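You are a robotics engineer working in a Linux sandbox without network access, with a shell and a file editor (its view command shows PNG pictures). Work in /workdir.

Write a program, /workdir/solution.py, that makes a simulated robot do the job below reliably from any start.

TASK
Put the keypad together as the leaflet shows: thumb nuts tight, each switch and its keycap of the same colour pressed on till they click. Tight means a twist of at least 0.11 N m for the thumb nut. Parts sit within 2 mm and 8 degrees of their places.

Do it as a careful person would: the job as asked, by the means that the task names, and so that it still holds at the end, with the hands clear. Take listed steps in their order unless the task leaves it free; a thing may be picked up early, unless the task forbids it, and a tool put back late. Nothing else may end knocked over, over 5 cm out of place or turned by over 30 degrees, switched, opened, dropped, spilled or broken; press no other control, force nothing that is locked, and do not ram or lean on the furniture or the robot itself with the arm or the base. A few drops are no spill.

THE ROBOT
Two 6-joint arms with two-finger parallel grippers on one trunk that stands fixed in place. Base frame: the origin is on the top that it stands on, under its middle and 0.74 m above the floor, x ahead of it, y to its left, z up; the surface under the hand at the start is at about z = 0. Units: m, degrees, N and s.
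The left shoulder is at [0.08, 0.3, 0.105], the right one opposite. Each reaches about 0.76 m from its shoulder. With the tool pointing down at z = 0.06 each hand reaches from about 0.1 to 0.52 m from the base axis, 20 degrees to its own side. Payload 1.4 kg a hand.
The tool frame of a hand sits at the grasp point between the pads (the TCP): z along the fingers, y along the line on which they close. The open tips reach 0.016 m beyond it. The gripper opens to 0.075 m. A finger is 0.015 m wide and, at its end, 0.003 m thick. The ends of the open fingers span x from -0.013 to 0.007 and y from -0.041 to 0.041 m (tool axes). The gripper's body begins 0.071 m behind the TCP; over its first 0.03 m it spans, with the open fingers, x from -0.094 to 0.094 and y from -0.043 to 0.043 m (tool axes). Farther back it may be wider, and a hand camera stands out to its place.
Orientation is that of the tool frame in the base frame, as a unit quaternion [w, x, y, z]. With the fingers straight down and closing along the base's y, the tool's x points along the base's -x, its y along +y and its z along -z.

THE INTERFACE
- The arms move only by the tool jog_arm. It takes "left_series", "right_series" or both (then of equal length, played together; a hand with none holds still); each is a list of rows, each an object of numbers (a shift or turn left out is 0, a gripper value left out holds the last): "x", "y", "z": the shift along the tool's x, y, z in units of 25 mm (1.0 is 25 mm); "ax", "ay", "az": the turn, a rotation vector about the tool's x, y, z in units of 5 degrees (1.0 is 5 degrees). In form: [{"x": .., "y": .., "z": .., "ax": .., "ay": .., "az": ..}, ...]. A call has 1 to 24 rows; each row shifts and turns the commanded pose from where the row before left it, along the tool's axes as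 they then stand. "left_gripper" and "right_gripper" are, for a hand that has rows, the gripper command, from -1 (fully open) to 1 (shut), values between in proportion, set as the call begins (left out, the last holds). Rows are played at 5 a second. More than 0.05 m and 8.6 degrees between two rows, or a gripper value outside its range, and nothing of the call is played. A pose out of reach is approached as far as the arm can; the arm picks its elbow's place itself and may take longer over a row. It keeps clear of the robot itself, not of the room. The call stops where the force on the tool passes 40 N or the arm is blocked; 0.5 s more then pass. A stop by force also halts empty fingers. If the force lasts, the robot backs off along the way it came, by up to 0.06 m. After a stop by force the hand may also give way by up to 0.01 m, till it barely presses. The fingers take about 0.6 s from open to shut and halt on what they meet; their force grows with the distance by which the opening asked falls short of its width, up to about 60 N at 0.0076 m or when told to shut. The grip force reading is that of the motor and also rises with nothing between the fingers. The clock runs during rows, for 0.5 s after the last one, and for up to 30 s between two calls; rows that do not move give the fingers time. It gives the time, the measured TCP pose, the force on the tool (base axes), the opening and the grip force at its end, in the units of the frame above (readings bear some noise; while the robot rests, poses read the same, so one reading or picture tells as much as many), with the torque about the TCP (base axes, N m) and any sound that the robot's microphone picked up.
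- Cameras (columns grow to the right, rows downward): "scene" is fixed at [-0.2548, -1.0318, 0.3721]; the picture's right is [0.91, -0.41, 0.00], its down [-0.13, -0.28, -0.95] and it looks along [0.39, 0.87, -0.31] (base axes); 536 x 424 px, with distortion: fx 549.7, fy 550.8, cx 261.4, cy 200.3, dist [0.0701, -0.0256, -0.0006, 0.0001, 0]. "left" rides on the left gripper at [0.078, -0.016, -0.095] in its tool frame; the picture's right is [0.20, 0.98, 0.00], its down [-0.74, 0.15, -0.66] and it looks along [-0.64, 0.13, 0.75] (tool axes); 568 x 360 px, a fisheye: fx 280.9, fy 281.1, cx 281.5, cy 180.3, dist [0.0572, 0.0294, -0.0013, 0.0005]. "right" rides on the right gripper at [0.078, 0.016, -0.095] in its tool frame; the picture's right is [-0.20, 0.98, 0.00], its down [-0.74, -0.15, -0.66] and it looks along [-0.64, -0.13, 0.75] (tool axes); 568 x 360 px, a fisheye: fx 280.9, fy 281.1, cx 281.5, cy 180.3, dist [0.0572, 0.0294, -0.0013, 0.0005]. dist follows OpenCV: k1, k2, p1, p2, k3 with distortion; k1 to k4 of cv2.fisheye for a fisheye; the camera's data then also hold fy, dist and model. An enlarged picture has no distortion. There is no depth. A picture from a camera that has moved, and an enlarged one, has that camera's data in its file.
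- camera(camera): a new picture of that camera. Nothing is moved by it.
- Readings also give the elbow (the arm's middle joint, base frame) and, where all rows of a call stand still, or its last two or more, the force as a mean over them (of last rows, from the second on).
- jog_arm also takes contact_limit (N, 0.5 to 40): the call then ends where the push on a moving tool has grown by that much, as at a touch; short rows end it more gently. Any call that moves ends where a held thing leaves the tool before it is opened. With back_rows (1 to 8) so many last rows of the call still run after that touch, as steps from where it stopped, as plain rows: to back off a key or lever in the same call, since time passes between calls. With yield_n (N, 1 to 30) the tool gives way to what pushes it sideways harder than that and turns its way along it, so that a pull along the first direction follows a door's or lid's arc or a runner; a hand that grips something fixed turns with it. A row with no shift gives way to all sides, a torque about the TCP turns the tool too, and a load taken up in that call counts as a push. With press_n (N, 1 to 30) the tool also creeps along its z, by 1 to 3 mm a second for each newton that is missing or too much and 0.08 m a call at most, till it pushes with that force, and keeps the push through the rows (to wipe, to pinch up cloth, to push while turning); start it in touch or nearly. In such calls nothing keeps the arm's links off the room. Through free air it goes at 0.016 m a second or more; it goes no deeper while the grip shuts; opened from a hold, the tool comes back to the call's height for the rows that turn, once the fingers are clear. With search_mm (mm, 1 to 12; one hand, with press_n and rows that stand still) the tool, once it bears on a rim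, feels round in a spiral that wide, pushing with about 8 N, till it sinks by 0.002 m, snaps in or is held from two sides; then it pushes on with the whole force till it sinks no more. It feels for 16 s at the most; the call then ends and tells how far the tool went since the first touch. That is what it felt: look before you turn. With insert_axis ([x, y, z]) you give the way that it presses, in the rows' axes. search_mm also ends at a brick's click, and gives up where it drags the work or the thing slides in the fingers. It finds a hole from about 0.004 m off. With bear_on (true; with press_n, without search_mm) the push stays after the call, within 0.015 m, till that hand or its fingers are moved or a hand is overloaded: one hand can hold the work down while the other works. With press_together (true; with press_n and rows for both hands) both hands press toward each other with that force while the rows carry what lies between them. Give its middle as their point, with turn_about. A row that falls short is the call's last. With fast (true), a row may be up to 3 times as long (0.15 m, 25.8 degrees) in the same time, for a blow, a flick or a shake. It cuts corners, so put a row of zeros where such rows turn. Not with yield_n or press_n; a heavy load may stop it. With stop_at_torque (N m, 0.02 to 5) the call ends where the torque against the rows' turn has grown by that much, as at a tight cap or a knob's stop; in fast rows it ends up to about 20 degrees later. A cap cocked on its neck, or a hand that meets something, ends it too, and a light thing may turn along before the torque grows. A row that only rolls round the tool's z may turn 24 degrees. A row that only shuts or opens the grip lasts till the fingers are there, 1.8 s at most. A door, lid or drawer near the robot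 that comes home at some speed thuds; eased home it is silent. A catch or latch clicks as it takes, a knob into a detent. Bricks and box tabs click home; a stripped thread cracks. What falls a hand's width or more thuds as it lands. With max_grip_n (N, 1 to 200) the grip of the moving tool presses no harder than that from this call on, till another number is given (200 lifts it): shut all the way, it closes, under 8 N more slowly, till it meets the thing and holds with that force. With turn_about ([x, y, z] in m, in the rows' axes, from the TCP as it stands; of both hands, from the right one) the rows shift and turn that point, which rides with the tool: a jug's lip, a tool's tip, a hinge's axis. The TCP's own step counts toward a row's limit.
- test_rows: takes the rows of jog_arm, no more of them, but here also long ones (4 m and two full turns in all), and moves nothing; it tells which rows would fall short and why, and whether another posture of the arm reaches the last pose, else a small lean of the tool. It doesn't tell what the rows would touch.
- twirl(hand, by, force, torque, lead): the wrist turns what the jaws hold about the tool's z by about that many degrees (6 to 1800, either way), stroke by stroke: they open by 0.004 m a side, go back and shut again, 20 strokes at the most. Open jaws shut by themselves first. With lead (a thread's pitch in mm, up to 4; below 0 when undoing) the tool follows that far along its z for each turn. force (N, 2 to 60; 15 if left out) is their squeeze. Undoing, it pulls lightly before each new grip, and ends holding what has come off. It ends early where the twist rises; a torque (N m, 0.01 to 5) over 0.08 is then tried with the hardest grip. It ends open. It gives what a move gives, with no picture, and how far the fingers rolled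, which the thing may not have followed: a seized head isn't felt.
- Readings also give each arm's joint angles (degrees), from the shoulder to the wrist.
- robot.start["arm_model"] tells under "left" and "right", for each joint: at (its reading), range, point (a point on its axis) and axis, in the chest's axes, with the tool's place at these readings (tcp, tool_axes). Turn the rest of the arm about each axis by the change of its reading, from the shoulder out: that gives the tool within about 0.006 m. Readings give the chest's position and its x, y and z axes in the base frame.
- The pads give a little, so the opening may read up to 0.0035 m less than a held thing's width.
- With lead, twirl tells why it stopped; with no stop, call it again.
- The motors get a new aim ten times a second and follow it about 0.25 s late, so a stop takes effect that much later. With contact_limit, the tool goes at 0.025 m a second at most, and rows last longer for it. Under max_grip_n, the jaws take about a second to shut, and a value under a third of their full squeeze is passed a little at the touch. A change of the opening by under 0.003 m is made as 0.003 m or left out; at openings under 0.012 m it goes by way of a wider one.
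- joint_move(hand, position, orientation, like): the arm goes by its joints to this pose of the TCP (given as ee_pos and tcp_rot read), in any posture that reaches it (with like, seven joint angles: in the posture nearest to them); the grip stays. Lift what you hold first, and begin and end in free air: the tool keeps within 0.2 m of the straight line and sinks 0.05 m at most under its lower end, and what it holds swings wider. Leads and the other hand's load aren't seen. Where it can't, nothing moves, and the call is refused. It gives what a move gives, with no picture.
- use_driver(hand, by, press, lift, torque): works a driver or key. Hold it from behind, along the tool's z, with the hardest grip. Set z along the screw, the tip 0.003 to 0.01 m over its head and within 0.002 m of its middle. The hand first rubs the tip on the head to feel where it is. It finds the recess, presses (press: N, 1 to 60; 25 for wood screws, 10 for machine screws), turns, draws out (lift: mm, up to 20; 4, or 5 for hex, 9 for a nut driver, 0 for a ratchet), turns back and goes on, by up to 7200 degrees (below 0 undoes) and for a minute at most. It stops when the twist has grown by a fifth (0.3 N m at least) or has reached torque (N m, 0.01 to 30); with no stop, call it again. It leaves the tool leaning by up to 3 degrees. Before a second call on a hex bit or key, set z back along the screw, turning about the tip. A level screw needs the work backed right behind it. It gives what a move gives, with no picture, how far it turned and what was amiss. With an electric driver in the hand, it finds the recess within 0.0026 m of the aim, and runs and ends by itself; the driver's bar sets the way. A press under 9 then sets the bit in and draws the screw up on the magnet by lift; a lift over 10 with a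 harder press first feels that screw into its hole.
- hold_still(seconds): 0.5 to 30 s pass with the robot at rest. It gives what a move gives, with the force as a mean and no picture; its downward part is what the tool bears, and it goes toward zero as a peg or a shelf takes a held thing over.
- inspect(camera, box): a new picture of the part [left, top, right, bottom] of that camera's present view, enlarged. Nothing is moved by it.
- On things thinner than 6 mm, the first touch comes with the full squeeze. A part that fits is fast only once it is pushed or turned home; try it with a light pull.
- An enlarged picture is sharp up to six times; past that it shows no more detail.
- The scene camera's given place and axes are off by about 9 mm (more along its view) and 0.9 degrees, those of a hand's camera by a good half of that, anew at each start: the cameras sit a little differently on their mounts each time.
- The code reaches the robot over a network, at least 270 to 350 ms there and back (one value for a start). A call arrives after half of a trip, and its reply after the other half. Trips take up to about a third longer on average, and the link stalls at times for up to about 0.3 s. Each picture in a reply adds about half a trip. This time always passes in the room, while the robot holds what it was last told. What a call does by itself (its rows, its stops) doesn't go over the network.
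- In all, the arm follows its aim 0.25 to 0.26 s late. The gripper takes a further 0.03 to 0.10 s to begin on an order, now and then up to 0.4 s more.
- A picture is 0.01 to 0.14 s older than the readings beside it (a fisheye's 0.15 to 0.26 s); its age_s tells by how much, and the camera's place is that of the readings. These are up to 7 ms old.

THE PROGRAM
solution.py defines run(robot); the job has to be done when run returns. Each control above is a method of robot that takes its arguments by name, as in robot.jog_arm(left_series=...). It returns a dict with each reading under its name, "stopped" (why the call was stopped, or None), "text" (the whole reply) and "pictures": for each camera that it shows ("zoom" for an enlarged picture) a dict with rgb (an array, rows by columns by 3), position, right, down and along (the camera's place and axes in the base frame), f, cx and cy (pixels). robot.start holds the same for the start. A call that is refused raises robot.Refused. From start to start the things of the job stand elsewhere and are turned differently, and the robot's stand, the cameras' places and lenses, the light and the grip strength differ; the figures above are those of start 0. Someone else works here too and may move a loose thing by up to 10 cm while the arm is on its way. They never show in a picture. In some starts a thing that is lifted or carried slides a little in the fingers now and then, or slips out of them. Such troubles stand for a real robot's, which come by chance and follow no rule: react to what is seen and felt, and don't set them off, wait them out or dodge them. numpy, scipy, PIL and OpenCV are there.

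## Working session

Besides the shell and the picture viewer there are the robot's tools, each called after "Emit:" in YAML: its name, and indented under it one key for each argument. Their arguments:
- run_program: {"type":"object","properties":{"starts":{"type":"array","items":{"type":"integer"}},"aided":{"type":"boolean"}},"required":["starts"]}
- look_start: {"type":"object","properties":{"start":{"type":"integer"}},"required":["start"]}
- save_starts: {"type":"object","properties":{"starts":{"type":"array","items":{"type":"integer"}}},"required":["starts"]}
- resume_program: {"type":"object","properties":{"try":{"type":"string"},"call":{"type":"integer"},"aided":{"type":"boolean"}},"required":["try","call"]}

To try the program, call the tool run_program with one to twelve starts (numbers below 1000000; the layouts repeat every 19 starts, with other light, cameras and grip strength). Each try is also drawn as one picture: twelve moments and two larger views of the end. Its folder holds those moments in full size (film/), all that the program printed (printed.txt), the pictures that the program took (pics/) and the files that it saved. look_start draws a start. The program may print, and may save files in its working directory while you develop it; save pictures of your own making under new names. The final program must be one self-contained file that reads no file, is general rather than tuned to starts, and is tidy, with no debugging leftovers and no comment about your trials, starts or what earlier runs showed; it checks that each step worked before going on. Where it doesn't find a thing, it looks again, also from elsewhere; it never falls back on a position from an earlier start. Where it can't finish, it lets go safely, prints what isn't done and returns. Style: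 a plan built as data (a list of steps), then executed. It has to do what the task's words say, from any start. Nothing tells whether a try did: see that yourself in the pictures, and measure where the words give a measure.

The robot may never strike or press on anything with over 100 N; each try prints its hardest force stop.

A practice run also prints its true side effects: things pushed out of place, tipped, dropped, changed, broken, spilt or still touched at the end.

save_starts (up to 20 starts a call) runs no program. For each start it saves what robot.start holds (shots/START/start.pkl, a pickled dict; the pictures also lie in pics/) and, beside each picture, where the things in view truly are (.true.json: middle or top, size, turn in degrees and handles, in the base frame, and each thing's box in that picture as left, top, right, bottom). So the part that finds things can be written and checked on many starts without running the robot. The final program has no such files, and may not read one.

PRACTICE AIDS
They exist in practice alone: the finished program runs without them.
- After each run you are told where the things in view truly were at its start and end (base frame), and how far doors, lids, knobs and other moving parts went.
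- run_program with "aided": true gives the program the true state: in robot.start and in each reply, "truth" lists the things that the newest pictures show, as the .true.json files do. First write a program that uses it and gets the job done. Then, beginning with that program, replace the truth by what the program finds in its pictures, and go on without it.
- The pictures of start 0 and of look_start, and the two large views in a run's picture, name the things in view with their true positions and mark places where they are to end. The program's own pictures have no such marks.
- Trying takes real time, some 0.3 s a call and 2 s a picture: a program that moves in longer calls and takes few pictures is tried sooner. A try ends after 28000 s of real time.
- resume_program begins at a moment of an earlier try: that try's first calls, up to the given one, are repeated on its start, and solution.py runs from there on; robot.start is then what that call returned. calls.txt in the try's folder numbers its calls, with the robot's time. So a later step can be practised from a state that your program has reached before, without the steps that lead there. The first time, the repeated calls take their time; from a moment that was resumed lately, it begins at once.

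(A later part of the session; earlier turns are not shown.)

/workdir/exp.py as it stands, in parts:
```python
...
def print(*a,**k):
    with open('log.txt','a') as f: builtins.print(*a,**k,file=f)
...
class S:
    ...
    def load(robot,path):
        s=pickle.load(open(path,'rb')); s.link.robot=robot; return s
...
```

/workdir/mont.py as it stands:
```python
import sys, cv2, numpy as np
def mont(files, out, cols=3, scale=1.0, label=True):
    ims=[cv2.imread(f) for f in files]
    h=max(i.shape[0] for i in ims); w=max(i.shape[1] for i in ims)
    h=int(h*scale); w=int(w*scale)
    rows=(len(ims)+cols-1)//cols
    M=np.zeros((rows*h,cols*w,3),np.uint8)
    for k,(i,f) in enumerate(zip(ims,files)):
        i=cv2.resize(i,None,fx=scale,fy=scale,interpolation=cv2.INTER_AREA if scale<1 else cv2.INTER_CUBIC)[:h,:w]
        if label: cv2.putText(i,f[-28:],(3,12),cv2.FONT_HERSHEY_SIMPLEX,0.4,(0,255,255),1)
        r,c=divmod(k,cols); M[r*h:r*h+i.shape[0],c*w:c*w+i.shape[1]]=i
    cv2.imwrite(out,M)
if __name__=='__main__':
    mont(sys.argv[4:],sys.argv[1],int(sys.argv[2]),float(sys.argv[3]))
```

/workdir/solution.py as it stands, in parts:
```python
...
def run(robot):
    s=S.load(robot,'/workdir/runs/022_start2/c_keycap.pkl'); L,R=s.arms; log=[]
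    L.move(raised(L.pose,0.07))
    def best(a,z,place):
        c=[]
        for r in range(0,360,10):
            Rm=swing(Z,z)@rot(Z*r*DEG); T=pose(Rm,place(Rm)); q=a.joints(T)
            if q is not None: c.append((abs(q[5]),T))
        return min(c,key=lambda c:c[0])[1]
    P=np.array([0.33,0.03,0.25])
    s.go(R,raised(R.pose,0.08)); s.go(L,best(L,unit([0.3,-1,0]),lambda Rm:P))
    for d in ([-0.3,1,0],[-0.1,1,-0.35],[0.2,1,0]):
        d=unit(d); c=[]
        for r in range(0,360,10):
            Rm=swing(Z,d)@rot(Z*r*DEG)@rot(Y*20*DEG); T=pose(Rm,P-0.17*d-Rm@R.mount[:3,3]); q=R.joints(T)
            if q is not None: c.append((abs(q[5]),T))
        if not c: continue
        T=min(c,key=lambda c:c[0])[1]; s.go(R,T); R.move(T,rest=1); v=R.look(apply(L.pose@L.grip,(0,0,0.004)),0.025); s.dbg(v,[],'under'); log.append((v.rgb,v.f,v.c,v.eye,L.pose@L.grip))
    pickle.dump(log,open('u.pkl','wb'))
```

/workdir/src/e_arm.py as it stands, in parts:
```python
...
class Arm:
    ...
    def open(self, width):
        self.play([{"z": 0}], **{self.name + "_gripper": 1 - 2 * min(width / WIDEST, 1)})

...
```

```bash
cd /workdir && cat src/d_chain.py src/e_arm.py lib.py
```

```text
# ---------------------------------------------------------------- kinematics

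JOINTS = [0, 1, 3, 4, 5, 6]


class Chain:
    """One arm's joints: base, shoulder, elbow, wrist pitch, wrist lean and roll, in degrees."""

    def __init__(self, model, chest):
        self.at = np.array(model["at"])[JOINTS]
        self.low, self.high = np.array(model["range"])[JOINTS].T
        self.points = np.array(model["point"])[JOINTS] + chest
        self.axes = unit(np.array(model["axis"])[JOINTS])
        self.tool = pose(Rotation.from_matrix(np.transpose(model["tool_axes"])).as_matrix(),
                         np.add(model["tcp"], chest))
        self.foot = self.points[0] * (1, 1, 0)
        wrist = self.points[5] + self.axes[5] * ((self.points[4] - self.points[5]) @ self.axes[5])
        self.wrist = apply(inv(self.tool), wrist)
        self.shoulder = norm(self.points[1, :2] - self.foot[:2]), self.points[1, 2]
        self.links = np.linalg.norm(np.diff(np.vstack([self.points[1:4], wrist]), axis=0), axis=1)
        outward = unit((wrist - self.foot) * (1, 1, 0))
        self.signs = np.sign([self.axes[0] @ Z, 1, 1, 1, self.axes[4] @ outward,
                              self.axes[5] @ self.tool[:3, 2]])
        self.zero = self._bends(self.tool)

    def frames(self, q):
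        """The tool's pose, and the joints' points and axes."""
        R, t, points, axes = np.eye(3), np.zeros(3), [], []
        for point, axis, change in zip(self.points, self.axes, (q - self.at) * DEG):
            points.append(R @ point + t)
            axes.append(R @ axis)
            step = rot(axes[-1] * change)
            R, t = step @ R, step @ (t - points[-1]) + points[-1]
        return pose(R, t) @ self.tool, np.array(points), np.array(axes)

    def forward(self, q):
        return self.frames(q)[0]

    def _bends(self, T):
        wrist = apply(T, self.wrist) - self.foot
        base = np.arctan2(wrist[1], wrist[0])
        x, _, z = (rot(-base * Z) @ T[:3, :3]).T
        pitch = np.arctan2(-z[0], -z[2])
        upper, fore, hand = self.links
        ahead = np.hypot(*wrist[:2]) + hand * np.sin(pitch) - self.shoulder[0]
        up = wrist[2] + hand * np.cos(pitch) - self.shoulder[1]
        span = np.hypot(ahead, up)
        if not abs(upper - fore) < span < upper + fore:
            return None
        elbow = np.pi - np.arccos((upper ** 2 + fore ** 2 - span ** 2) / (2 * upper * fore))
        shoulder = np.arctan2(ahead, up) - np.arctan2(fore * np.sin(elbow), upper + fore * np.cos(elbow))
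        back = rot(pitch * Y) @ -X
        roll = np.arctan2(np.cross(back, x) @ z, back @ x)
        return np.array([base, shoulder, elbow, pitch - shoulder - elbow, np.arcsin(z[1]), roll]) / DEG

    def solve(self, T, margin=0.0):
        """Joint angles for a tool pose, or None where they would not keep the margin to their stops."""
        bends = self._bends(T)
        if bends is None:
            return None
        middle = (self.low + self.high) / 2
        q = middle + wrap(self.at + self.signs * (bends - self.zero) - middle)
        return q if self.slack(q) >= margin else None

    def slack(self, q):
        return min((q - self.low).min(), (self.high - q).min())


# ---------------------------------------------------------------- the arms

class Trouble(Exception):
    """A step went wrong in a way that may be mended by trying again."""


DOWN = np.diag([-1.0, 1, -1])
WIDEST = 0.075
TIP = 0.016

# What the readings miss, as a mean and a spread: the joints' zeros (degrees), the sag of five joints,
# a turn (degrees) and a shift (mm) of the arm's foot, and a turn and a shift of the hand.
ERROR_MEAN = np.array([0, 0.2, 0.3, -1, 0, 0, 0.15, -0.08, 0.71, 0.83, 1.26, 0, -1.45, 0,
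                       0, 0, 0, 0, 0, 0, 0, 0, 0])
ERROR_SPREAD = np.array([0.35, 0.3, 0.3, 3.5, 2.5, 3, 0.03, 0.06, 0.1, 0.1, 0.3, 0.25, 0.2, 0.25,
                         4, 4, 2, 0.2, 0.2, 0.5, 1.5, 0.8, 0.6])


def eye_of(picture):
    axes = np.transpose([picture["right"], picture["down"], picture["along"]])
    return pose(Rotation.from_matrix(axes).as_matrix(), picture["position"])


def row_between(A, B):
    step = inv(A) @ B
    values = np.r_[step[:3, 3] / 0.025, rotvec(step[:3, :3]) / DEG / 5]
    return dict(zip(("x", "y", "z", "ax", "ay", "az"), values.tolist()))


class Link:
    """The robot, and its newest readings."""

    def __init__(self, robot):
        self.robot, self.readings = robot, dict(robot.start)

    def call(self, control, **arguments):
        try:
            reply = getattr(self.robot, control)(**arguments)
        except self.robot.Refused as refusal:
            raise Trouble(f"{control} was refused: {refusal}") from None
        self.readings.update(reply)
        return reply


class Arm:
    """One arm. Its poses are corrected for what the readings miss, unless they are called read."""

    def __init__(self, link, name):
        start = link.robot.start
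        self.link, self.name, self.side = link, name, 1 if name == "left" else -1
        self.chain = Chain(start["arm_model"][name], np.array(start["chest position"]))
        self.lens = {key: value for key, value in start["pictures"][name].items() if key != "rgb"}
        self.size = np.array(start["pictures"][name]["rgb"].shape[1::-1])
        self.stated_mount = self.mount = inv(self.read) @ eye_of(self.lens)
        self.errors, self._at_start = ERROR_MEAN.copy(), 0.0
        self._at_start = self.leverage(self.chain.at)[:3, :14]
        self.part = self.grip = None

    # ---- readings

    @property
    def read(self):
        w, x, y, z = self.link.readings[self.name + "_tcp_rot"]
        return pose(Rotation.from_quat([x, y, z, w]).as_matrix(), self.link.readings[self.name + "_ee_pos"])

    @property
    def q(self):
        return np.array(self.link.readings[self.name + "_joint angles"])[JOINTS]

    @property
    def opening(self):
        return self.link.readings[self.name + "_grip_width"]

    @property
    def pose(self):
        return self.corrected(self.read, self.q)

    def leverage(self, q):
        """How each of the errors shifts and turns the tool at these joint angles."""
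        T, points, axes = self.chain.frames(q)
        p, R, same, none = T[:3, 3], T[:3, :3], np.eye(3), np.zeros((3, 3))
        joints = np.vstack([np.cross(axes, p - points).T, axes.T]) * DEG
        load = 10 * (np.cross(apply(T, (-0.03, 0, -0.09)) - points, -Z) * axes).sum(1)
        columns = np.hstack([joints, (joints * load)[:, 1:],
                             np.vstack([np.cross(same, p - self.chain.foot).T, same]) * DEG,
                             np.vstack([same, none]) * MM, np.vstack([none, R]) * DEG, np.vstack([R, none]) * MM])
        columns[:3, :14] -= self._at_start
        return columns

    def corrected(self, read, q):
        error = self.leverage(q) @ self.errors
        return pose(rot(error[3:]) @ read[:3, :3], read[:3, 3] + error[:3])

    def to_read(self, T, q):
        """What the readings are when the tool is at T, with the joints near q."""
        error = self.leverage(q) @ self.errors
        return pose(rot(-error[3:]) @ T[:3, :3], T[:3, 3] - error[:3])

    def joints(self, T, margin=3.0):
        """Joint angles that bring the tool to T, or None."""
        q = self.chain.solve(T, margin - 12)
        for last in (margin - 3, margin):
            q = q if q is None else self.chain.solve(self.to_read(T, q), last)
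        return q

    # ---- motion

    def play(self, rows, **options):
        """Play rows; tells why they were stopped, if they were."""
        for first in range(0, len(rows), 24):
            reply = self.link.call("jog_arm", **{self.name + "_series": rows[first:first + 24]}, **options)
            if reply["stopped"]:
                return reply["stopped"]
        return None

    def move(self, T, step=0.02, rest=0, **options):
        """Go straight toward a pose, by as much as the readings say is missing."""
        start, q = self.read, self.joints(T, -3)
        if q is None:
            raise Trouble("a pose is out of reach")
        goal = self.to_read(T, q)
        distance, degrees = gap(start, goal)
        count = int(max(distance / step, degrees / 6)) + 1
        poses = [blend(start, goal, k / count) for k in range(count + 1)]
        return self.play([row_between(*pair) for pair in zip(poses, poses[1:])] + [{"z": 0}] * rest, **options)

    def settle(self, T, within=0.5 * MM, tries=4, **options):
        """Go to a pose and mend what the joints' friction leaves over."""
        for _ in range(tries):
            stopped = self.move(T, **options)
            distance, degrees = gap(self.pose, T)
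            if stopped or distance < within and degrees < within / MM:
                return stopped
        return None

    def follow(self, postures):
        """Go by the joints through these postures."""
        poses, step = [self.chain.forward(self.q)], 0.03 if self.part else 0.045
        for a, b in zip([self.q] + postures, postures):
            for count in itertools.count(int(np.abs(b - a).max() / 12) + 1):
                leg = [self.chain.forward(a + (b - a) * k / count) for k in range(count + 1)]
                if np.all(np.max([gap(*pair) for pair in zip(leg, leg[1:])], 0) < (step, 8.4)):
                    break
            poses += leg[1:]
        stopped = self.play([row_between(*pair) for pair in zip(poses, poses[1:])])
        if stopped:
            raise Trouble(f"the {self.name} arm was stopped: {stopped}")

    def open(self, width):
        self.play([{"z": 0}], **{self.name + "_gripper": 1 - 2 * min(width / WIDEST, 1)})

    def shut(self, force):
        self.play([{"z": 0}] * 2, max_grip_n=force, **{self.name + "_gripper": 1})

    # ---- the hand's camera

    def camera(self, T=None):
        return View(self.lens, (self.pose if T is None else T) @ self.mount)

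    def look(self, points=None, margin=0.0):
        """A picture: the whole view, or the part of it that shows these points with a margin (m)."""
        if points is None:
            picture = self.link.call("camera", camera=self.name)["pictures"][self.name]
        else:
            camera, points = self.camera(), np.atleast_2d(points)
            pixels = camera.project(points).clip(0, self.size)
            half = np.ptp(pixels, axis=0).max() / 2 + margin * camera.scale(points.mean(0))
            half = int(np.clip(half, 47, self.size[1] // 2))
            middle = ((pixels.min(0) + pixels.max(0)) / 2).clip(half, self.size - half).astype(int)
            box = [*(middle - half).tolist(), *(middle + half).tolist()]
            picture = self.link.call("inspect", camera=self.name, box=box)["pictures"]["zoom"]
        view = View(picture, self.pose @ self.mount)
        view.arm, view.read, view.q, view.tool = self, self.read, self.q, self.pose
        view.hiders = [(jaws(round(self.opening / MM)), view.tool)]
        return view

    def find_mount(self):
        """Find where the camera truly sits, from the outlines of the fingers."""
        self.open(0.07)
        views = [self.look(apply(self.pose, (0, y, 0.006)), 0.024) for y in (-0.035, 0.035)]
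        for view in views:
            view.eye = self.stated_mount
        shape, prior = jaws(round(self.opening / MM, 1)), (np.eye(4), (0.008,) * 3, (0.4,) * 3)
        fits = [fit_shape(views, shape, shift(d * MM, y * MM, d * MM), (5, 3, 1.5, 0.8, 0.4), prior=prior)
                for y in (-5, 0, 5) for d in (-6, 0, 6)]
        best = max(fits, key=lambda fit: fit.score)
        if best.score > 0.35:
            self.mount = inv(best.T) @ self.stated_mount
        return best.score > 0.35


class Calibration:
    """Learns both arms' errors from things that are seen more than once, lie level or at a known height."""

    def __init__(self, arms):
        self.arms, self.sightings, self.places = arms, [], {}

    def add(self, view, fit, middle, key, level=False, height=None):
        """A fit of the thing known as key, whose middle and height are given in its own frame."""
        to_tool = inv(view.tool)
        point, R = apply(fit.T, middle), to_tool[:3, :3]
        self.places.setdefault(key, point)
        spread = R @ (4 * fit.cov[:3, :3] + np.eye(3) * (0.8 * MM) ** 2) @ R.T
        tilt = np.sqrt(2 * np.trace(fit.cov[3:5, 3:5]) + (0.3 * DEG) ** 2) if level else np.inf
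        self.sightings.append((view.arm, view.read, view.arm.leverage(view.q), key, apply(to_tool, point),
                               R @ fit.T[:3, 2], np.linalg.inv(np.linalg.cholesky(spread)), tilt,
                               None if height is None else height + middle[2]))
        for _ in range(2):
            self._adjust()

    def _adjust(self):
        count = len(ERROR_MEAN)
        spot = {key: 2 * count + 3 * k for k, key in enumerate(self.places)}
        H = np.diag(np.r_[np.tile(ERROR_SPREAD ** -2, 2), np.ones(3 * len(spot))])
        g = np.zeros(len(H))
        g[:2 * count] = np.concatenate([(ERROR_MEAN - arm.errors) / ERROR_SPREAD ** 2 for arm in self.arms])
        for arm, read, leverage, key, point, up, whiten, tilt, height in self.sightings:
            error = leverage @ arm.errors
            R = rot(error[3:]) @ read[:3, :3]
            lever, up, whiten = R @ point, R @ up, whiten @ R.T
            place, moves = read[:3, 3] + error[:3] + lever, leverage[:3] + np.cross(leverage[3:].T, lever).T
            J, miss = np.zeros((6, count + 3)), np.zeros(6)
            J[:3], miss[:3] = whiten @ np.c_[moves, -np.eye(3)], whiten @ (self.places[key] - place)
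            J[3:5, :count], miss[3:5] = np.cross(leverage[3:].T, up).T[:2] / tilt, -up[:2] / tilt
            if height is not None:
                J[5, :count], miss[5] = moves[2] / MM, (height - place[2]) / MM
            trust = 1 / (1 + np.repeat([norm(miss[:3]), norm(miss[3:5]), miss[5]], (3, 2, 1)) ** 2 / 9)
            index = np.r_[self.arms.index(arm) * count + np.arange(count), spot[key] + np.arange(3)]
            H[np.ix_(index, index)] += J.T @ (J * trust[:, None])
            g[index] += J.T @ (trust * miss)
        step = np.linalg.solve(H, g)
        for k, arm in enumerate(self.arms):
            arm.errors += step[k * count:(k + 1) * count]
        for key, first in spot.items():
            self.places[key] = self.places[key] + step[first:first + 3]
"""dev: all of src + debugging helpers"""
import pickle,glob,os,sys,time
for _f in sorted(glob.glob('/workdir/src/*.py')): exec(compile(open(_f).read(),_f,'exec'))
np.set_printoptions(precision=2,suppress=True,linewidth=200)
def draw(view,shape,T,hiders=(),im=None,col=(0,255,255),s=1):
    if im is None:
        im=view.rgb[:,:,::-1].copy(); im=cv2.resize(np.uint8(255*(im/255.)**0.7),None,fx=s,fy=s,interpolation=cv2.INTER_CUBIC)
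    i,o=visible_edges(view,shape,T,hiders)
    for u in view.project(apply(T,shape.points[i])):
        u=(u+0.5)*s-0.5; cv2.circle(im,(int(round(u[0]*16)),int(round(u[1]*16))),8,col,-1,cv2.LINE_AA,4)
    return im
def grid(ims,cols,out,scale=1):
    h=max(i.shape[0] for i in ims); w=max(i.shape[1] for i in ims); rows=(len(ims)+cols-1)//cols
    M=np.zeros((rows*h,cols*w,3),np.uint8)
    for k,i in enumerate(ims):
        r,c=divmod(k,cols); M[r*h:r*h+i.shape[0],c*w:c*w+i.shape[1]]=i
    if scale!=1: M=cv2.resize(M,None,fx=scale,fy=scale,interpolation=cv2.INTER_AREA)
    cv2.imwrite(out,M)
def crop(im,u,half,s=1):
    u=np.int32(np.array(u)*s); h=int(half*s); p=cv2.copyMakeBorder(im,h,h,h,h,cv2.BORDER_CONSTANT)
    u=np.clip(u,0,np.array(im.shape[1::-1])); return p[u[1]:u[1]+2*h,u[0]:u[0]+2*h]
def load(run):
    L=pickle.load(open(run+'/log.pkl','rb'))
    for p in L[1]: p['rgb']=cv2.imdecode(p['rgb'],1)
    return L
def tpose(t): return pose(rot(Z*t['yaw']*DEG),[*t['centre'][:2],t['foot_top_z'][0]])
def six(T): return np.r_[T[:3,3]*1e3,rotvec(T[:3,:3])/DEG].round(2)
```

```bash
cd /workdir && cat x_switch.py x_boardplate.py && cat runs/022_start2/log.txt | tail -60 && cat t2.py
```

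```text
import sys; sys.path.insert(0,'/workdir')
from exp import *
from exp import print
def run(robot):
    s=S.load(robot,'/workdir/runs/021_start2/c_switch.pkl'); case=SH['case']; C=s.C; a=s.L; tr=s.link.truth
    ref=joined([(case,np.eye(4)),(SH['board'],shift(z=15.25*MM)),(SH['plate'],shift(z=18*MM)),(SH['nut'],shift(-86*MM,0,22*MM))])
    for kind,z,tip,lift,w in (('switch',17.5,4.5,6,0.016),('keycap',29,1.5,7,0.018)):
        P=tpose(tr['purple '+kind]); site=shift(HOLES[5]*MM,0,z*MM); g=grasp(0,tip,0)
        def good(k):
            try: return -abs(a.joints(P@turn(Z,90*k)@grasp(0,tip,0))[5])
            except TypeError: return -1e3
        if kind=='keycap':
            P=P@turn(Z,90*max(range(4),key=good))
            g=pick(s,a,kind,P,C@site,[grasp(0,tip,0)],w,kind,height=0,colour='purple',force=30)
            a.move(at_height(a.pose,0.075)); s.go(a,raised(C@site,0.025)@inv(a.grip))
        a.shut(200)
        C=sight(s,a,ref,C,colour='purple').T; C=align(s,a,ref,C,site,lift,colour='purple',tries=3); s.C=C; s.save('c_'+kind)
        axis=(a.read[:3,:3].T@-Z).tolist()
        a.play([{'z':0}]*4,press_n=25,search_mm=3,insert_axis=axis); print('  searched',rel(a,C@site),s.link.readings['left_ft_force'],s.link.readings['t'])
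        v=a.look(apply(C@site,(0,0,0.008)),0.025); s.dbg(v,[],'in'); s.truth('purple '+kind)
        a.play([{'z':0}]*2); print('  after',rel(a,C@site),s.link.readings['left_ft_force'])
        a.open(w+0.008); a.part=None; a.move(raised(C@site,0.045)@g); a.move(raised(C@site,0.03)@g); a.open(0.05)
        v=a.look(apply(C@site,(0,0,0.008)),0.025); s.dbg(v,[],'out'); s.truth('purple '+kind)
        a.shut(30); top=16.2 if kind=='switch' else 11.7; G=C@site@grasp(0,top,0); a.settle(raised(G,0.005))
        r=a.play([{'z':0}]*15,press_n=28,insert_axis=axis); print('  pressed',six(inv(G)@a.pose),s.link.readings['left_ft_force'])
        v=a.look(apply(C@site,(0,0,0.008)),0.025); s.dbg(v,[],'press'); s.truth('purple '+kind)
        a.move(raised(a.pose,0.03)); a.move(raised(C@site,0.03)@g); a.open(0.075)
        v=a.look(apply(C@site,(0,0,0.008)),0.025); s.dbg(v,[],'end'); s.truth('purple '+kind)
        ref=joined([(ref,np.eye(4)),(SH[kind],site)])
    s.save('c9')
import sys; sys.path.insert(0,'/workdir')
from exp import *
from exp import print
def run(robot):
    s=S(robot); L,R=s.arms; tr=s.link.truth; case=SH['case']
    for a in s.arms: s.go(a,s.cyl(a,0,0.24,0.14)); print(a.find_mount(),six(a.stated_mount@inv(a.mount))); a.open(0.075)
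    C=tpose(tr['keypad case']); B=raised(tpose(tr['circuit board']),0.003); P=tpose(tr['switch plate'])
    for a in s.arms:
        s.go(a,s.cyl(a,-25,0.27,0.14,-90)); C=s.find(a,'case',C,'case',height=0)
        s.go(a,s.cyl(a,0,0.24,0.14))
    site=shift(z=15.25*MM)
    g=pick(s,L,'board',B,C@site,[grasp(-30,-1.2,0),grasp(30,-1.2,180)],0.03,'board',height=0.014)
    L.move(at_height(L.pose,0.075)); s.go(L,raised(C@site,0.015)@inv(L.grip)); L.move(raised(C@site,0.012)@inv(L.grip),rest=1)
    C=sight(s,L,case,C).T; C=align(s,L,case,C,site,3.2,ends=60,within=0.6)
    e,lag=sink(s,L,C@site); push(L,(lag-0.5)*MM*Z)
    L.open(0.04); L.part=None; L.move(raised(L.pose,0.03)); L.open(0.075)
    f=sight(s,L,case,C,extra=[(SH['board'],C@site)]); g=s.track(L,SH['board'],f.T@site,tag='after',v=f.view); print('BOARD in case',six(inv(f.T)@g.T),g.score); s.truth('circuit board','keypad case')
    C=f.T; s.rel['board']=site
    s.go(L,s.cyl(L,0,0.24,0.14))
    site=shift(z=18*MM); ref=joined([(case,np.eye(4)),(SH['board'],s.rel['board'])])
    if abs(wrap(heading(P[:3,0])-heading(C[:3,0])))>90: P=P@turn(Z,180)
    g=pick(s,R,'plate',P,C@site,[grasp(-30,-1.5,0),grasp(30,-1.5,180)],0.034,'plate',height=0.014)
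    R.move(at_height(R.pose,0.075)); s.go(R,raised(C@site@shift(y=-0.04),0.025)@inv(R.grip)); R.move(raised(C@site@shift(y=-0.04),0.02)@inv(R.grip),rest=1)
    C=sight(s,R,ref,C).T; C=align(s,R,ref,C,site,14.5,ends=86,within=0.7)
    e,lag=sink(s,R,C@site); push(R,(lag-0.5)*MM*Z)
    R.open(0.044); R.part=None; R.move(raised(R.pose,0.03)); R.open(0.075)
    f=sight(s,R,ref,C,extra=[(SH['plate'],C@site)]); g=s.track(R,SH['plate'],f.T@site,tag='after',v=f.view); print('PLATE in case',six(inv(f.T)@g.T),g.score); s.truth('switch plate','keypad case')
    s.C=C=f.T; s.rel['plate']=site; s.go(R,s.cyl(R,0,0.24,0.14)); s.save('c5')
    ref=joined([(case,np.eye(4)),(SH['plate'],site)])
    N=min((tpose(t) for n,t in tr.items() if n.startswith('nut')),key=lambda T:-T[1,3]); N=pose(C[:3,:3],N[:3,3])
    site=shift(-86*MM,0,22*MM); a=L
    g=pick(s,a,'nut',N,C@site,[grasp(0,4,y) for y in range(0,360,30)],0.018,'nut0',height=0,colour='brass',force=25)
    a.move(at_height(a.pose,0.075)); s.go(a,raised(C@site,0.025)@inv(a.grip))
    C=sight(s,a,ref,C,colour='brass').T; C=align(s,a,ref,C,site,10,colour='brass'); s.C=C; s.save('c6')
    e,lag=sink(s,a,C@site); sight(s,a,ref,C,colour='brass'); s.save('c7')
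    for k in range(4):
        r=s.link.call('twirl',hand=a.name,by=720,force=15,lead=0.8); s.show(a,'twirled'); print(rel(a,C@site),a.q)
        v=a.look(apply(C,ref.corners),0.006); s.dbg(v,[],'tw'); s.truth('keypad case',*[n for n in tr if n.startswith('nut')])
    [0.58, 0.56, 0.76, 0.54, 0.76, 0.55, 0.17]
 sight 0.76 n674 dC [-4.51  0.26 -0.3  -0.15  0.22 -0.01] held 0.69 [ 0.01 -0.03  0.01  0.02 -0.03  0.03] creep 0.0
    [0.77, 0.58, 0.58, 0.57, 0.57, 0.25, 0.29]
 sight 0.77 n667 dC [ 0.14  0.08 -0.05 -0.03  0.09 -0.02] held 0.70 [ 0.02  0.02  0.01 -0.   -0.03  0.03] creep 0.0
  rel [-0.35  0.94  6.15  0.33  0.08  0.03]
    [0.77, 0.59, 0.58, 0.57, 0.57, 0.24, 0.54]
 sight 0.77 n671 dC [-0.11 -0.31 -0.05 -0.04  0.01  0.05] held 0.70 [ 0.01 -0.01 -0.01  0.01 -0.04  0.03] creep 0.0
  rel [ 0.45  0.71  6.38  0.14 -0.21  0.01]
    [0.77, 0.61, 0.59, 0.59, 0.57, 0.24, 0.77]
 sight 0.77 n669 dC [ 0.65 -0.73 -0.01 -0.    0.02 -0.07] held 0.70 [ 0.02  0.01 -0.01  0.   -0.04  0.03] creep 0.0
  rel [-0.28  0.9   6.68  0.15  0.06  0.12]
CHECKPOINT c_switch call 285
   [286 jog_arm] None ['the left tool went since the first touch: [0.0, -0.0001, 0.0]']
  searched [ 1.33  0.51 -0.46  0.63  0.22  0.61] [0.3, -0.9, 11.2] 557.2
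  TRUTH purple switch [0.3, 0.023, 0.026] 1.0 1 [0.018, 0.034] {}
  after [ 1.23  0.56 -0.56  0.47  0.22  0.61] [-1.5, 0.4, 10.3]
  TRUTH purple switch [0.3, 0.023, 0.026] 1.0 0 [0.018, 0.034] {}
   [299 jog_arm] None ['heard: snap']
  pressed [-0.07 -0.12  1.29 -2.43 -1.74  0.23] [-2.1, -1.2, 24.2]
  TRUTH purple switch [0.3, 0.023, 0.025] 0.0 0 [0.017, 0.033] {}
  TRUTH purple switch [0.3, 0.023, 0.025] 0.0 0 [0.017, 0.033] {}
 find keycap 0.9 [168.42 -17.67  -0.01  -0.13   0.17 -96.66] [-0.23  0.07 -0.56]
 pre 0.86 [168.77 -17.28  -0.08  -0.03   0.21 -96.79]
  down pose [167.8 -18.8  17.3] F [-0.4, 2.0, 0.5] T [-0.03, 0.01, -0.02] w 0.03 0.4
  err [-0.09 -0.8   0.15 -0.03  0.19 -0.1 ]
  shut pose [169.5 -19.2  17.3] F [0.9, -2.0, 3.0] T [0.01, 0.02, 0.03] w 0.017 30.2
  up pose [169.5 -18.8  36.6] F [-1.3, 4.0, -2.3] T [-0.04, -0.03, -0.02] w 0.017 30.7
 held 0.8 [ 1.34  0.28 -0.43  0.46  0.22 -0.06]
    [0.76, 0.52, 0.54, 0.49, 0.52, 0.76, 0.25]
 sight 0.76 n1029 dC [-0.03  0.81  0.28  0.51 -0.04 -0.03] held 0.89 [-0.15 -0.09  0.12 -0.01  0.02  0.  ] creep 0.0
    [0.74, 0.58, 0.53, 0.54, 0.53, 0.74, 0.23]
 sight 0.74 n848 dC [-0.02  0.41  0.1   0.16 -0.08  0.05] held 0.87 [-0.1  -0.01  0.09  0.    0.03 -0.02] creep 0.0
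  rel [ 0.14 -0.28  7.51 -0.12 -0.1  -0.21]
CHECKPOINT c_keycap call 326
   [327 jog_arm] None ['the left tool went since the first touch: [0.0001, -0.0001, -0.0001]']
  searched [ 1.44 -0.88 -0.59  1.09  0.   -0.38] [0.7, -1.2, 11.5] 628.0
  TRUTH purple keycap [0.166, -0.017, 0.006] 84.0 0 [0.0, 0.012] {}
  after [ 1.64 -1.28 -0.59  1.09  0.   -0.38] [0.6, 0.3, 11.0]
  TRUTH purple keycap [0.166, -0.017, 0.006] 84.0 0 [0.0, 0.012] {}
  pressed [-1.15  1.82  1.63 -2.89 -2.15  0.08] [-2.3, -1.3, 24.5]
  TRUTH purple keycap [0.166, -0.017, 0.006] 84.0 0 [0.0, 0.012] {}
  TRUTH purple keycap [0.166, -0.017, 0.006] 84.0 0 [0.0, 0.012] {}
CHECKPOINT c9 call 345
from geo import *
import inspect as I, sys
def sphere(n):
    k=np.arange(n)+0.5; z=1-2*k/n; a=k*np.pi*(3-5**0.5); r=np.sqrt(1-z*z); return np.c_[r*np.cos(a),r*np.sin(a),z]
RS=np.array([swing(Z,u)@rot(Z*s*DEG) for u in sphere(300) for s in range(0,90,10)])
def rough(v,shape,mask,up=True):
    c=max(cv2.findContours(mask.astype(np.uint8),cv2.RETR_EXTERNAL,cv2.CHAIN_APPROX_SIMPLE)[0],key=cv2.contourArea)
    rays=v.rays(cv2.convexHull(c)[:,0].astype(float)); ax=unit(rays.mean(0)); e1=unit(np.cross(ax,X)); e2=np.cross(ax,e1)
    a=np.arange(32)*2*np.pi/32; D=np.outer(np.cos(a),e1)+np.outer(np.sin(a),e2)
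    h=((rays/(rays@ax)[:,None])@D.T).max(0)
    V=shape.hull('tint'); m=V.mean(0)
    H=np.einsum('dk,hkj,vj->hdv',D,RS,V-m,optimize=True).max(2)
    B=np.c_[np.cos(a),np.sin(a)]; Pm=np.eye(32)-B@B.T/16
    Hp=H@Pm; s=(Hp@h)/(Hp**2).sum(1); res=np.sqrt(((Hp*s[:,None]-Pm@h)**2).mean(1))/s
    res=res+(0 if not up else (RS[:,2,2]<0.95)*1.0)
    out=[]
    for i in np.argsort(res):
        if any(angle(RS[i][:,2],T[:3,2])<20 for T in out) and not up: continue
        t=B.T@(h-s[i]*H[i])/16
        out.append(pose(RS[i],v.eye[:3,3]+(ax+t[0]*e1+t[1]*e2)/s[i]-RS[i]@m))
        if len(out)==8: break
    return out
def tint(v,hue):
    hsv=cv2.cvtColor(cv2.GaussianBlur(v.rgb,(0,0),1).astype(np.float32)/255,cv2.COLOR_RGB2HSV)
    return (np.abs(wrap(hsv[...,0]-hue))<22)&(hsv[...,1]>(0.62 if 20<hue<60 else 0.42))
data={'switch':[],'cap':[],'nut':[],'case':[]}
for run,hues in (('005_start13',dict(switch=278,cap=225,nut=38)),('007_start8',dict(switch=228,cap=47,nut=38))):
    for p in pickle.load(open(f'runs/{run}/log.pkl','rb'))[1]:
        if p['tag'] in hues:
            v=View(p,eye_of(p)); m=tint(v,hues[p['tag']]); v.cues['tint']=np.float32(m); data[p['tag']].append([v,m,run])
def calibrate(mk,items,fixed,steps=(0.3,0.15,0.08),reach=(0.5,0.25)):
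    par={k:p.default for k,p in I.signature(mk).parameters.items()}
    def ev(par):
        sh=mk(**par); fs=[fit_shape([v],sh,T,reach) for v,T in items]
        return np.mean([f.score for f in fs]),fs
    best,fs=ev(par)
    for st in steps:
        for k in par:
            if k in fixed: continue
            for sg in (1,-1):
                moved=False
                while True:
                    q=dict(par); q[k]=round(par[k]+sg*st,2)
                    try: s,f=ev(q)
                    except Exception: break
                    if s>best+5e-4: best,par,fs,moved=s,q,f,True
                    else: break
                if moved: break
        for it,f in zip(items,fs): it[1]=f.T
        best,fs=ev(par)
        print(mk.__name__,round(best,3),par,flush=True)
    return mk(**par),fs
if __name__=='__main__':
  ims=[]
  for kind,mk,fixed in (('switch',mk_switch,('fw',)),('cap',mk_cap,('w0',)),('nut',mk_nut,('d',))):
    if kind not in sys.argv: continue
    sh=mk(); items=[]
    for v,m,run in data[kind]:
        fs=[fit_shape([v],sh,T,(2,1,0.6,0.3)) for T in rough(v,sh,m,up=not(kind=='nut' and 'start8' in run))]
        f=max(fs,key=lambda f:f.score); items.append([v,f.T])
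    sh,fs=calibrate(mk,items,fixed)
    for (v,T),f in zip(items,fs):
        print(round(f.score,2),(f.T[:3,3]*1e3).round(1),f.T[:3,2].round(2))
        ims.append(crop(draw(v,sh,f.T),v.project(apply(f.T,sh.middle)),160))
  grid(ims,5,f'v/{sys.argv[1]}.png')
```

```bash
cd /workdir && sed -i 's/s.go(R,raised(R.pose,0.08)); //' solution.py && ls runs/022_start2 runs/022_start2/dbg
```

```text
runs/022_start2:
c9.pkl
c_keycap.pkl
c_switch.pkl
calls.txt
dbg
film
film.png
log.txt
pics
printed.txt
solution.py

runs/022_start2/dbg:
273_ref.jpg
277_ref.jpg
281_ref.jpg
285_ref.jpg
287_in.jpg
293_out.jpg
300_press.jpg
304_end.jpg
307_keycap.jpg
311_pre.jpg
319_held.jpg
323_ref.jpg
326_ref.jpg
328_in.jpg
334_out.jpg
341_press.jpg
345_end.jpg
```

Emit:
resume_program:
  try: "runs/022_start2"
  call: 326
  aided: true

```text
start 2: the program ran to its end; ended at 629 s after 11 calls; force stops 0; side effects: keys cap purple is still touched; picture: runs/024_start2/film.png
truly, at the start (base frame, m): keypad case middle [0.3, 0.07, 0.015], turned -90.0 degrees; circuit board middle [0.397, 0.344, 0.013], turned -95.0 degrees; switch plate middle [0.347, -0.177, 0.016], turned -92.0 degrees; thumb nut middle [0.249, 0.201, 0.006], turned -30.0 degrees; thumb nut middle [0.364, -0.013, 0.006], turned -152.0 degrees; orange switch middle [0.449, 0.172, 0.008], turned -173.0 degrees; yellow switch middle [0.159, 0.279, 0.006], turned -13.0 degrees; green switch middle [0.39, 0.436, 0.014], turned -4.0 degrees; blue switch middle [0.29, 0.214, 0.008], turned -134.0 degrees; purple switch middle [0.107, 0.112, 0.008], turned -5.0 degrees; red keycap middle [0.432, -0.024, 0.006], turned 157.0 degrees; orange keycap middle [0.338, -0.312, 0.006], turned 57.0 degrees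; yellow keycap middle [0.244, 0.037, 0.006], turned -173.0 degrees; green keycap middle [0.202, -0.254, 0.012], turned -58.0 degrees; blue keycap middle [0.132, -0.122, 0.01], turned 120.0 degrees; purple keycap middle [0.166, -0.017, 0.006], turned 84.0 degrees
truly, at the end (base frame, m): keypad case middle [0.3, 0.07, 0.015], turned -90.0 degrees; circuit board middle [0.302, 0.07, 0.014], turned -90.0 degrees; switch plate middle [0.3, 0.07, 0.02], turned -90.0 degrees; thumb nut middle [0.3, 0.156, 0.028], turned -35.0 degrees; thumb nut middle [0.364, -0.013, 0.006], turned -152.0 degrees; red switch middle [0.119, 0.365, 0.008], turned -171.0 degrees; orange switch middle [0.449, 0.172, 0.008], turned -173.0 degrees; yellow switch middle [0.159, 0.279, 0.006], turned -13.0 degrees; green switch middle [0.39, 0.436, 0.014], turned -4.0 degrees; blue switch middle [0.29, 0.214, 0.008], turned -134.0 degrees; purple switch middle [0.3, 0.023, 0.025], turned 0.0 degrees; red keycap middle [0.432, -0.024, 0.006], turned 157.0 degrees; orange keycap middle [0.338, -0.312, 0.006], turned 57.0 degrees; yellow keycap middle [0.244, 0.037, 0.006], turned -173.0 degrees; green keycap middle [0.202, -0.254, 0.012], turned -58.0 degrees; blue keycap middle [0.132, -0.122, 0.01], turned 120.0 degrees
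```

```bash
cd /workdir && ls runs/024_start2/dbg && python3 mont.py v/a.png 3 1 runs/024_start2/dbg/*.jpg
```

```text
331_under.jpg
334_under.jpg
337_under.jpg
```

View /workdir/v/a.png

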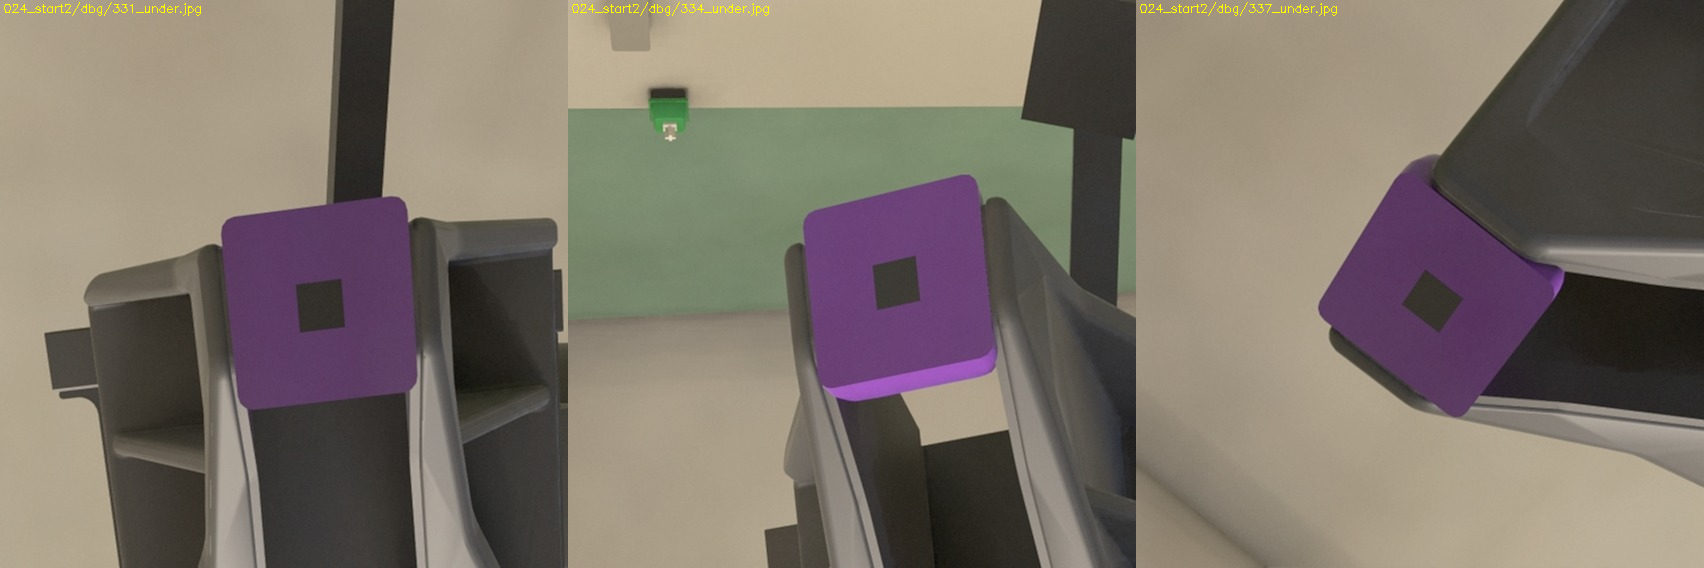

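```bash
cd /workdir && python3 mont.py v/a.png 3 1 runs/022_start2/dbg/{304_end,326_ref,328_in,334_out,341_press,345_end}.jpg; cat runs/022_start2/printed.txt | tail; python3 - <<'E'
import json,glob
for f in glob.glob('shots/2/pics/*scene*.true.json'):
    for t in json.load(open(f))[:30] if isinstance(json.load(open(f)),list) else [json.load(open(f))]: print(t)
E
```

```text
{'time_s': 0.0, 'things': [{'name': 'keypad case', 'centre': [0.3, 0.07, 0.015], 'size': [0.204, 0.054, 0.03], 'yaw': -90.0, 'tilt': 0, 'foot_top_z': [0.0, 0.03], 'box': [163, 156, 265, 209]}, {'name': 'circuit board', 'centre': [0.397, 0.344, 0.013], 'size': [0.126, 0.034, 0.005], 'yaw': -95.0, 'tilt': 0, 'foot_top_z': [0.011, 0.016], 'box': [42, 163, 103, 188]}, {'name': 'switch plate', 'centre': [0.347, -0.177, 0.016], 'size': [0.194, 0.034, 0.004], 'yaw': -92.0, 'tilt': 0, 'foot_top_z': [0.014, 0.018], 'box': [275, 107, 369, 146]}, {'name': 'thumb nut', 'centre': [0.249, 0.201, 0.006], 'size': [0.018, 0.018, 0.012], 'yaw': -30.0, 'tilt': 0, 'foot_top_z': [0.0, 0.012], 'box': [154, 220, 164, 229]}, {'name': 'thumb nut', 'centre': [0.364, -0.013, 0.006], 'size': [0.018, 0.018, 0.012], 'yaw': -152.0, 'tilt': 0, 'foot_top_z': [0.0, 0.012], 'box': [240, 138, 249, 147]}, {'name': 'orange switch', 'centre': [0.449, 0.172, 0.008], 'size': [0.016, 0.016, 0.016], 'yaw': -173.0, 'tilt': 0, 'foot_top_z': [0.0, 0.016], 'box': [143, 125, 153, 134]}, {'name': 'yellow switch', 'centre': [0.159, 0.279, 0.006], 'size': [0.016, 0.016, 0.016], 'yaw': -13.0, 'tilt': 114, 'foot_top_z': [-0.004, 0.017], 'box': [127, 274, 137, 283]}, {'name': 'green switch', 'centre': [0.39, 0.436, 0.014], 'size': [0.016, 0.016, 0.016], 'yaw': -4.0, 'tilt': 0, 'foot_top_z': [0.006, 0.022]}, {'name': 'blue switch', 'centre': [0.29, 0.214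, 0.008], 'size': [0.016, 0.016, 0.016], 'yaw': -134.0, 'tilt': 0, 'foot_top_z': [0.0, 0.016], 'box': [143, 202, 153, 212]}, {'name': 'purple switch', 'centre': [0.107, 0.112, 0.008], 'size': [0.016, 0.016, 0.016], 'yaw': -5.0, 'tilt': 0, 'foot_top_z': [0.0, 0.016], 'box': [215, 275, 224, 285]}, {'name': 'red keycap', 'centre': [0.432, -0.024, 0.006], 'size': [0.018, 0.018, 0.012], 'yaw': 157.0, 'tilt': 0, 'foot_top_z': [0.0, 0.012], 'box': [235, 107, 245, 117]}, {'name': 'orange keycap', 'centre': [0.338, -0.312, 0.006], 'size': [0.018, 0.018, 0.012], 'yaw': 57.0, 'tilt': 0, 'foot_top_z': [0.0, 0.012], 'box': [379, 109, 389, 120]}, {'name': 'yellow keycap', 'centre': [0.244, 0.037, 0.006], 'size': [0.018, 0.018, 0.012], 'yaw': -173.0, 'tilt': 0, 'foot_top_z': [0.0, 0.012], 'box': [232, 199, 243, 210]}, {'name': 'green keycap', 'centre': [0.202, -0.254, 0.012], 'size': [0.018, 0.018, 0.012], 'yaw': -58.0, 'tilt': 0, 'foot_top_z': [0.006, 0.018], 'box': [373, 177, 385, 188]}, {'name': 'blue keycap', 'centre': [0.132, -0.122, 0.01], 'size': [0.018, 0.018, 0.012], 'yaw': 120.0, 'tilt': 19, 'foot_top_z': [0.0, 0.019], 'box': [322, 227, 335, 239]}, {'name': 'purple keycap', 'centre': [0.166, -0.017, 0.006], 'size': [0.018, 0.018, 0.012], 'yaw': 84.0, 'tilt': 0, 'foot_top_z': [0.0, 0.012], 'box': [268, 228, 278, 238]}]}
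```

View /workdir/v/a.png

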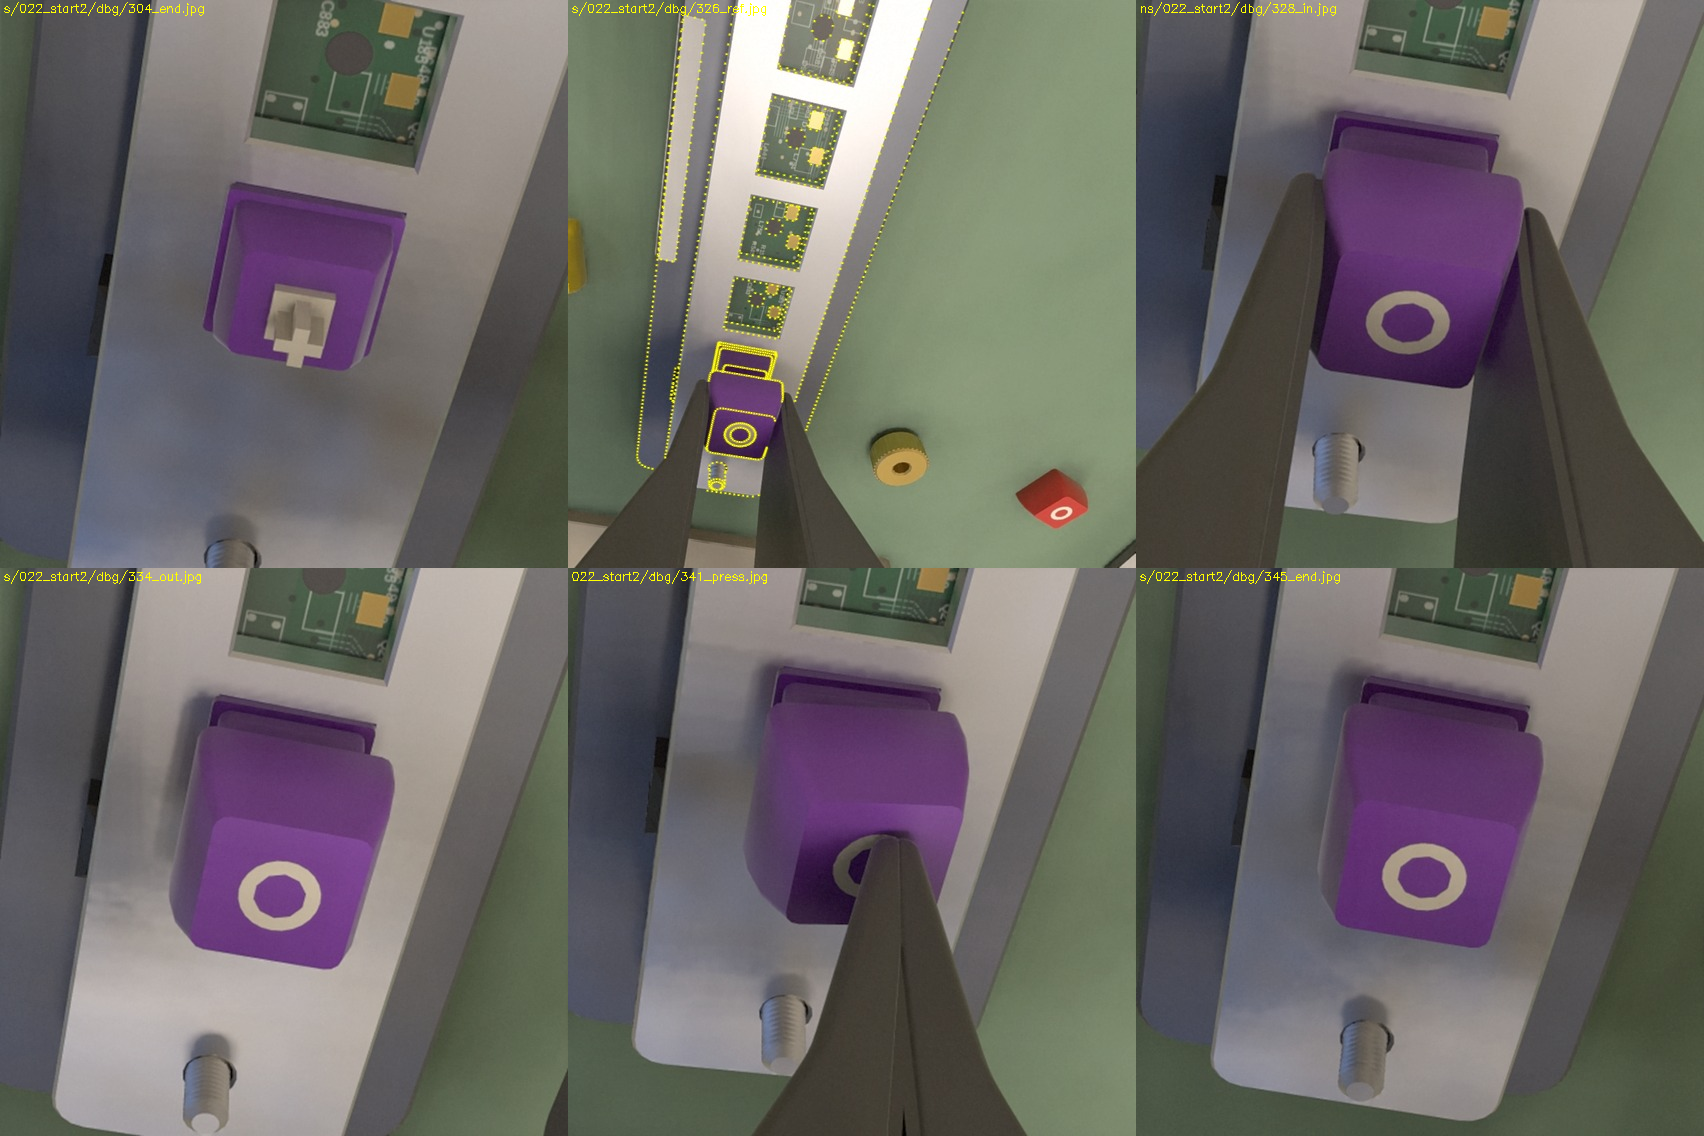

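```bash
cd /workdir && python3 -c "
import cv2
im=cv2.imread('runs/022_start2/film.png'); print(im.shape); h=im.shape[0]
cv2.imwrite('v/a.png',im[h//2:])"; ls runs/022_start2/film; tail -25 runs/022_start2/calls.txt | cut -c1-200
```

```text
(1000, 1280, 3)
00_483s.png
01_509s.png
02_509s.png
03_537s.png
04_537s.png
05_565s.png
06_565s.png
07_595s.png
08_595s.png
09_628s.png
10_628s.png
11_653s.png
321 603.6 s jog_arm
322 604.9 s jog_arm
323 605.2 s inspect
324 607.6 s jog_arm
325 608.9 s jog_arm
326 609.3 s inspect
327 628.0 s jog_arm
328 628.4 s inspect
329 629.8 s jog_arm
330 631.5 s jog_arm
331 633.0 s jog_arm
332 634.1 s jog_arm
333 635.8 s jog_arm
334 636.2 s inspect
335 639.3 s jog_arm
336 640.4 s jog_arm
337 641.4 s jog_arm
338 642.6 s jog_arm
339 643.7 s jog_arm
340 647.5 s jog_arm
341 648.0 s inspect
342 649.4 s jog_arm
343 650.7 s jog_arm
344 652.5 s jog_arm
345 653.0 s inspect
```

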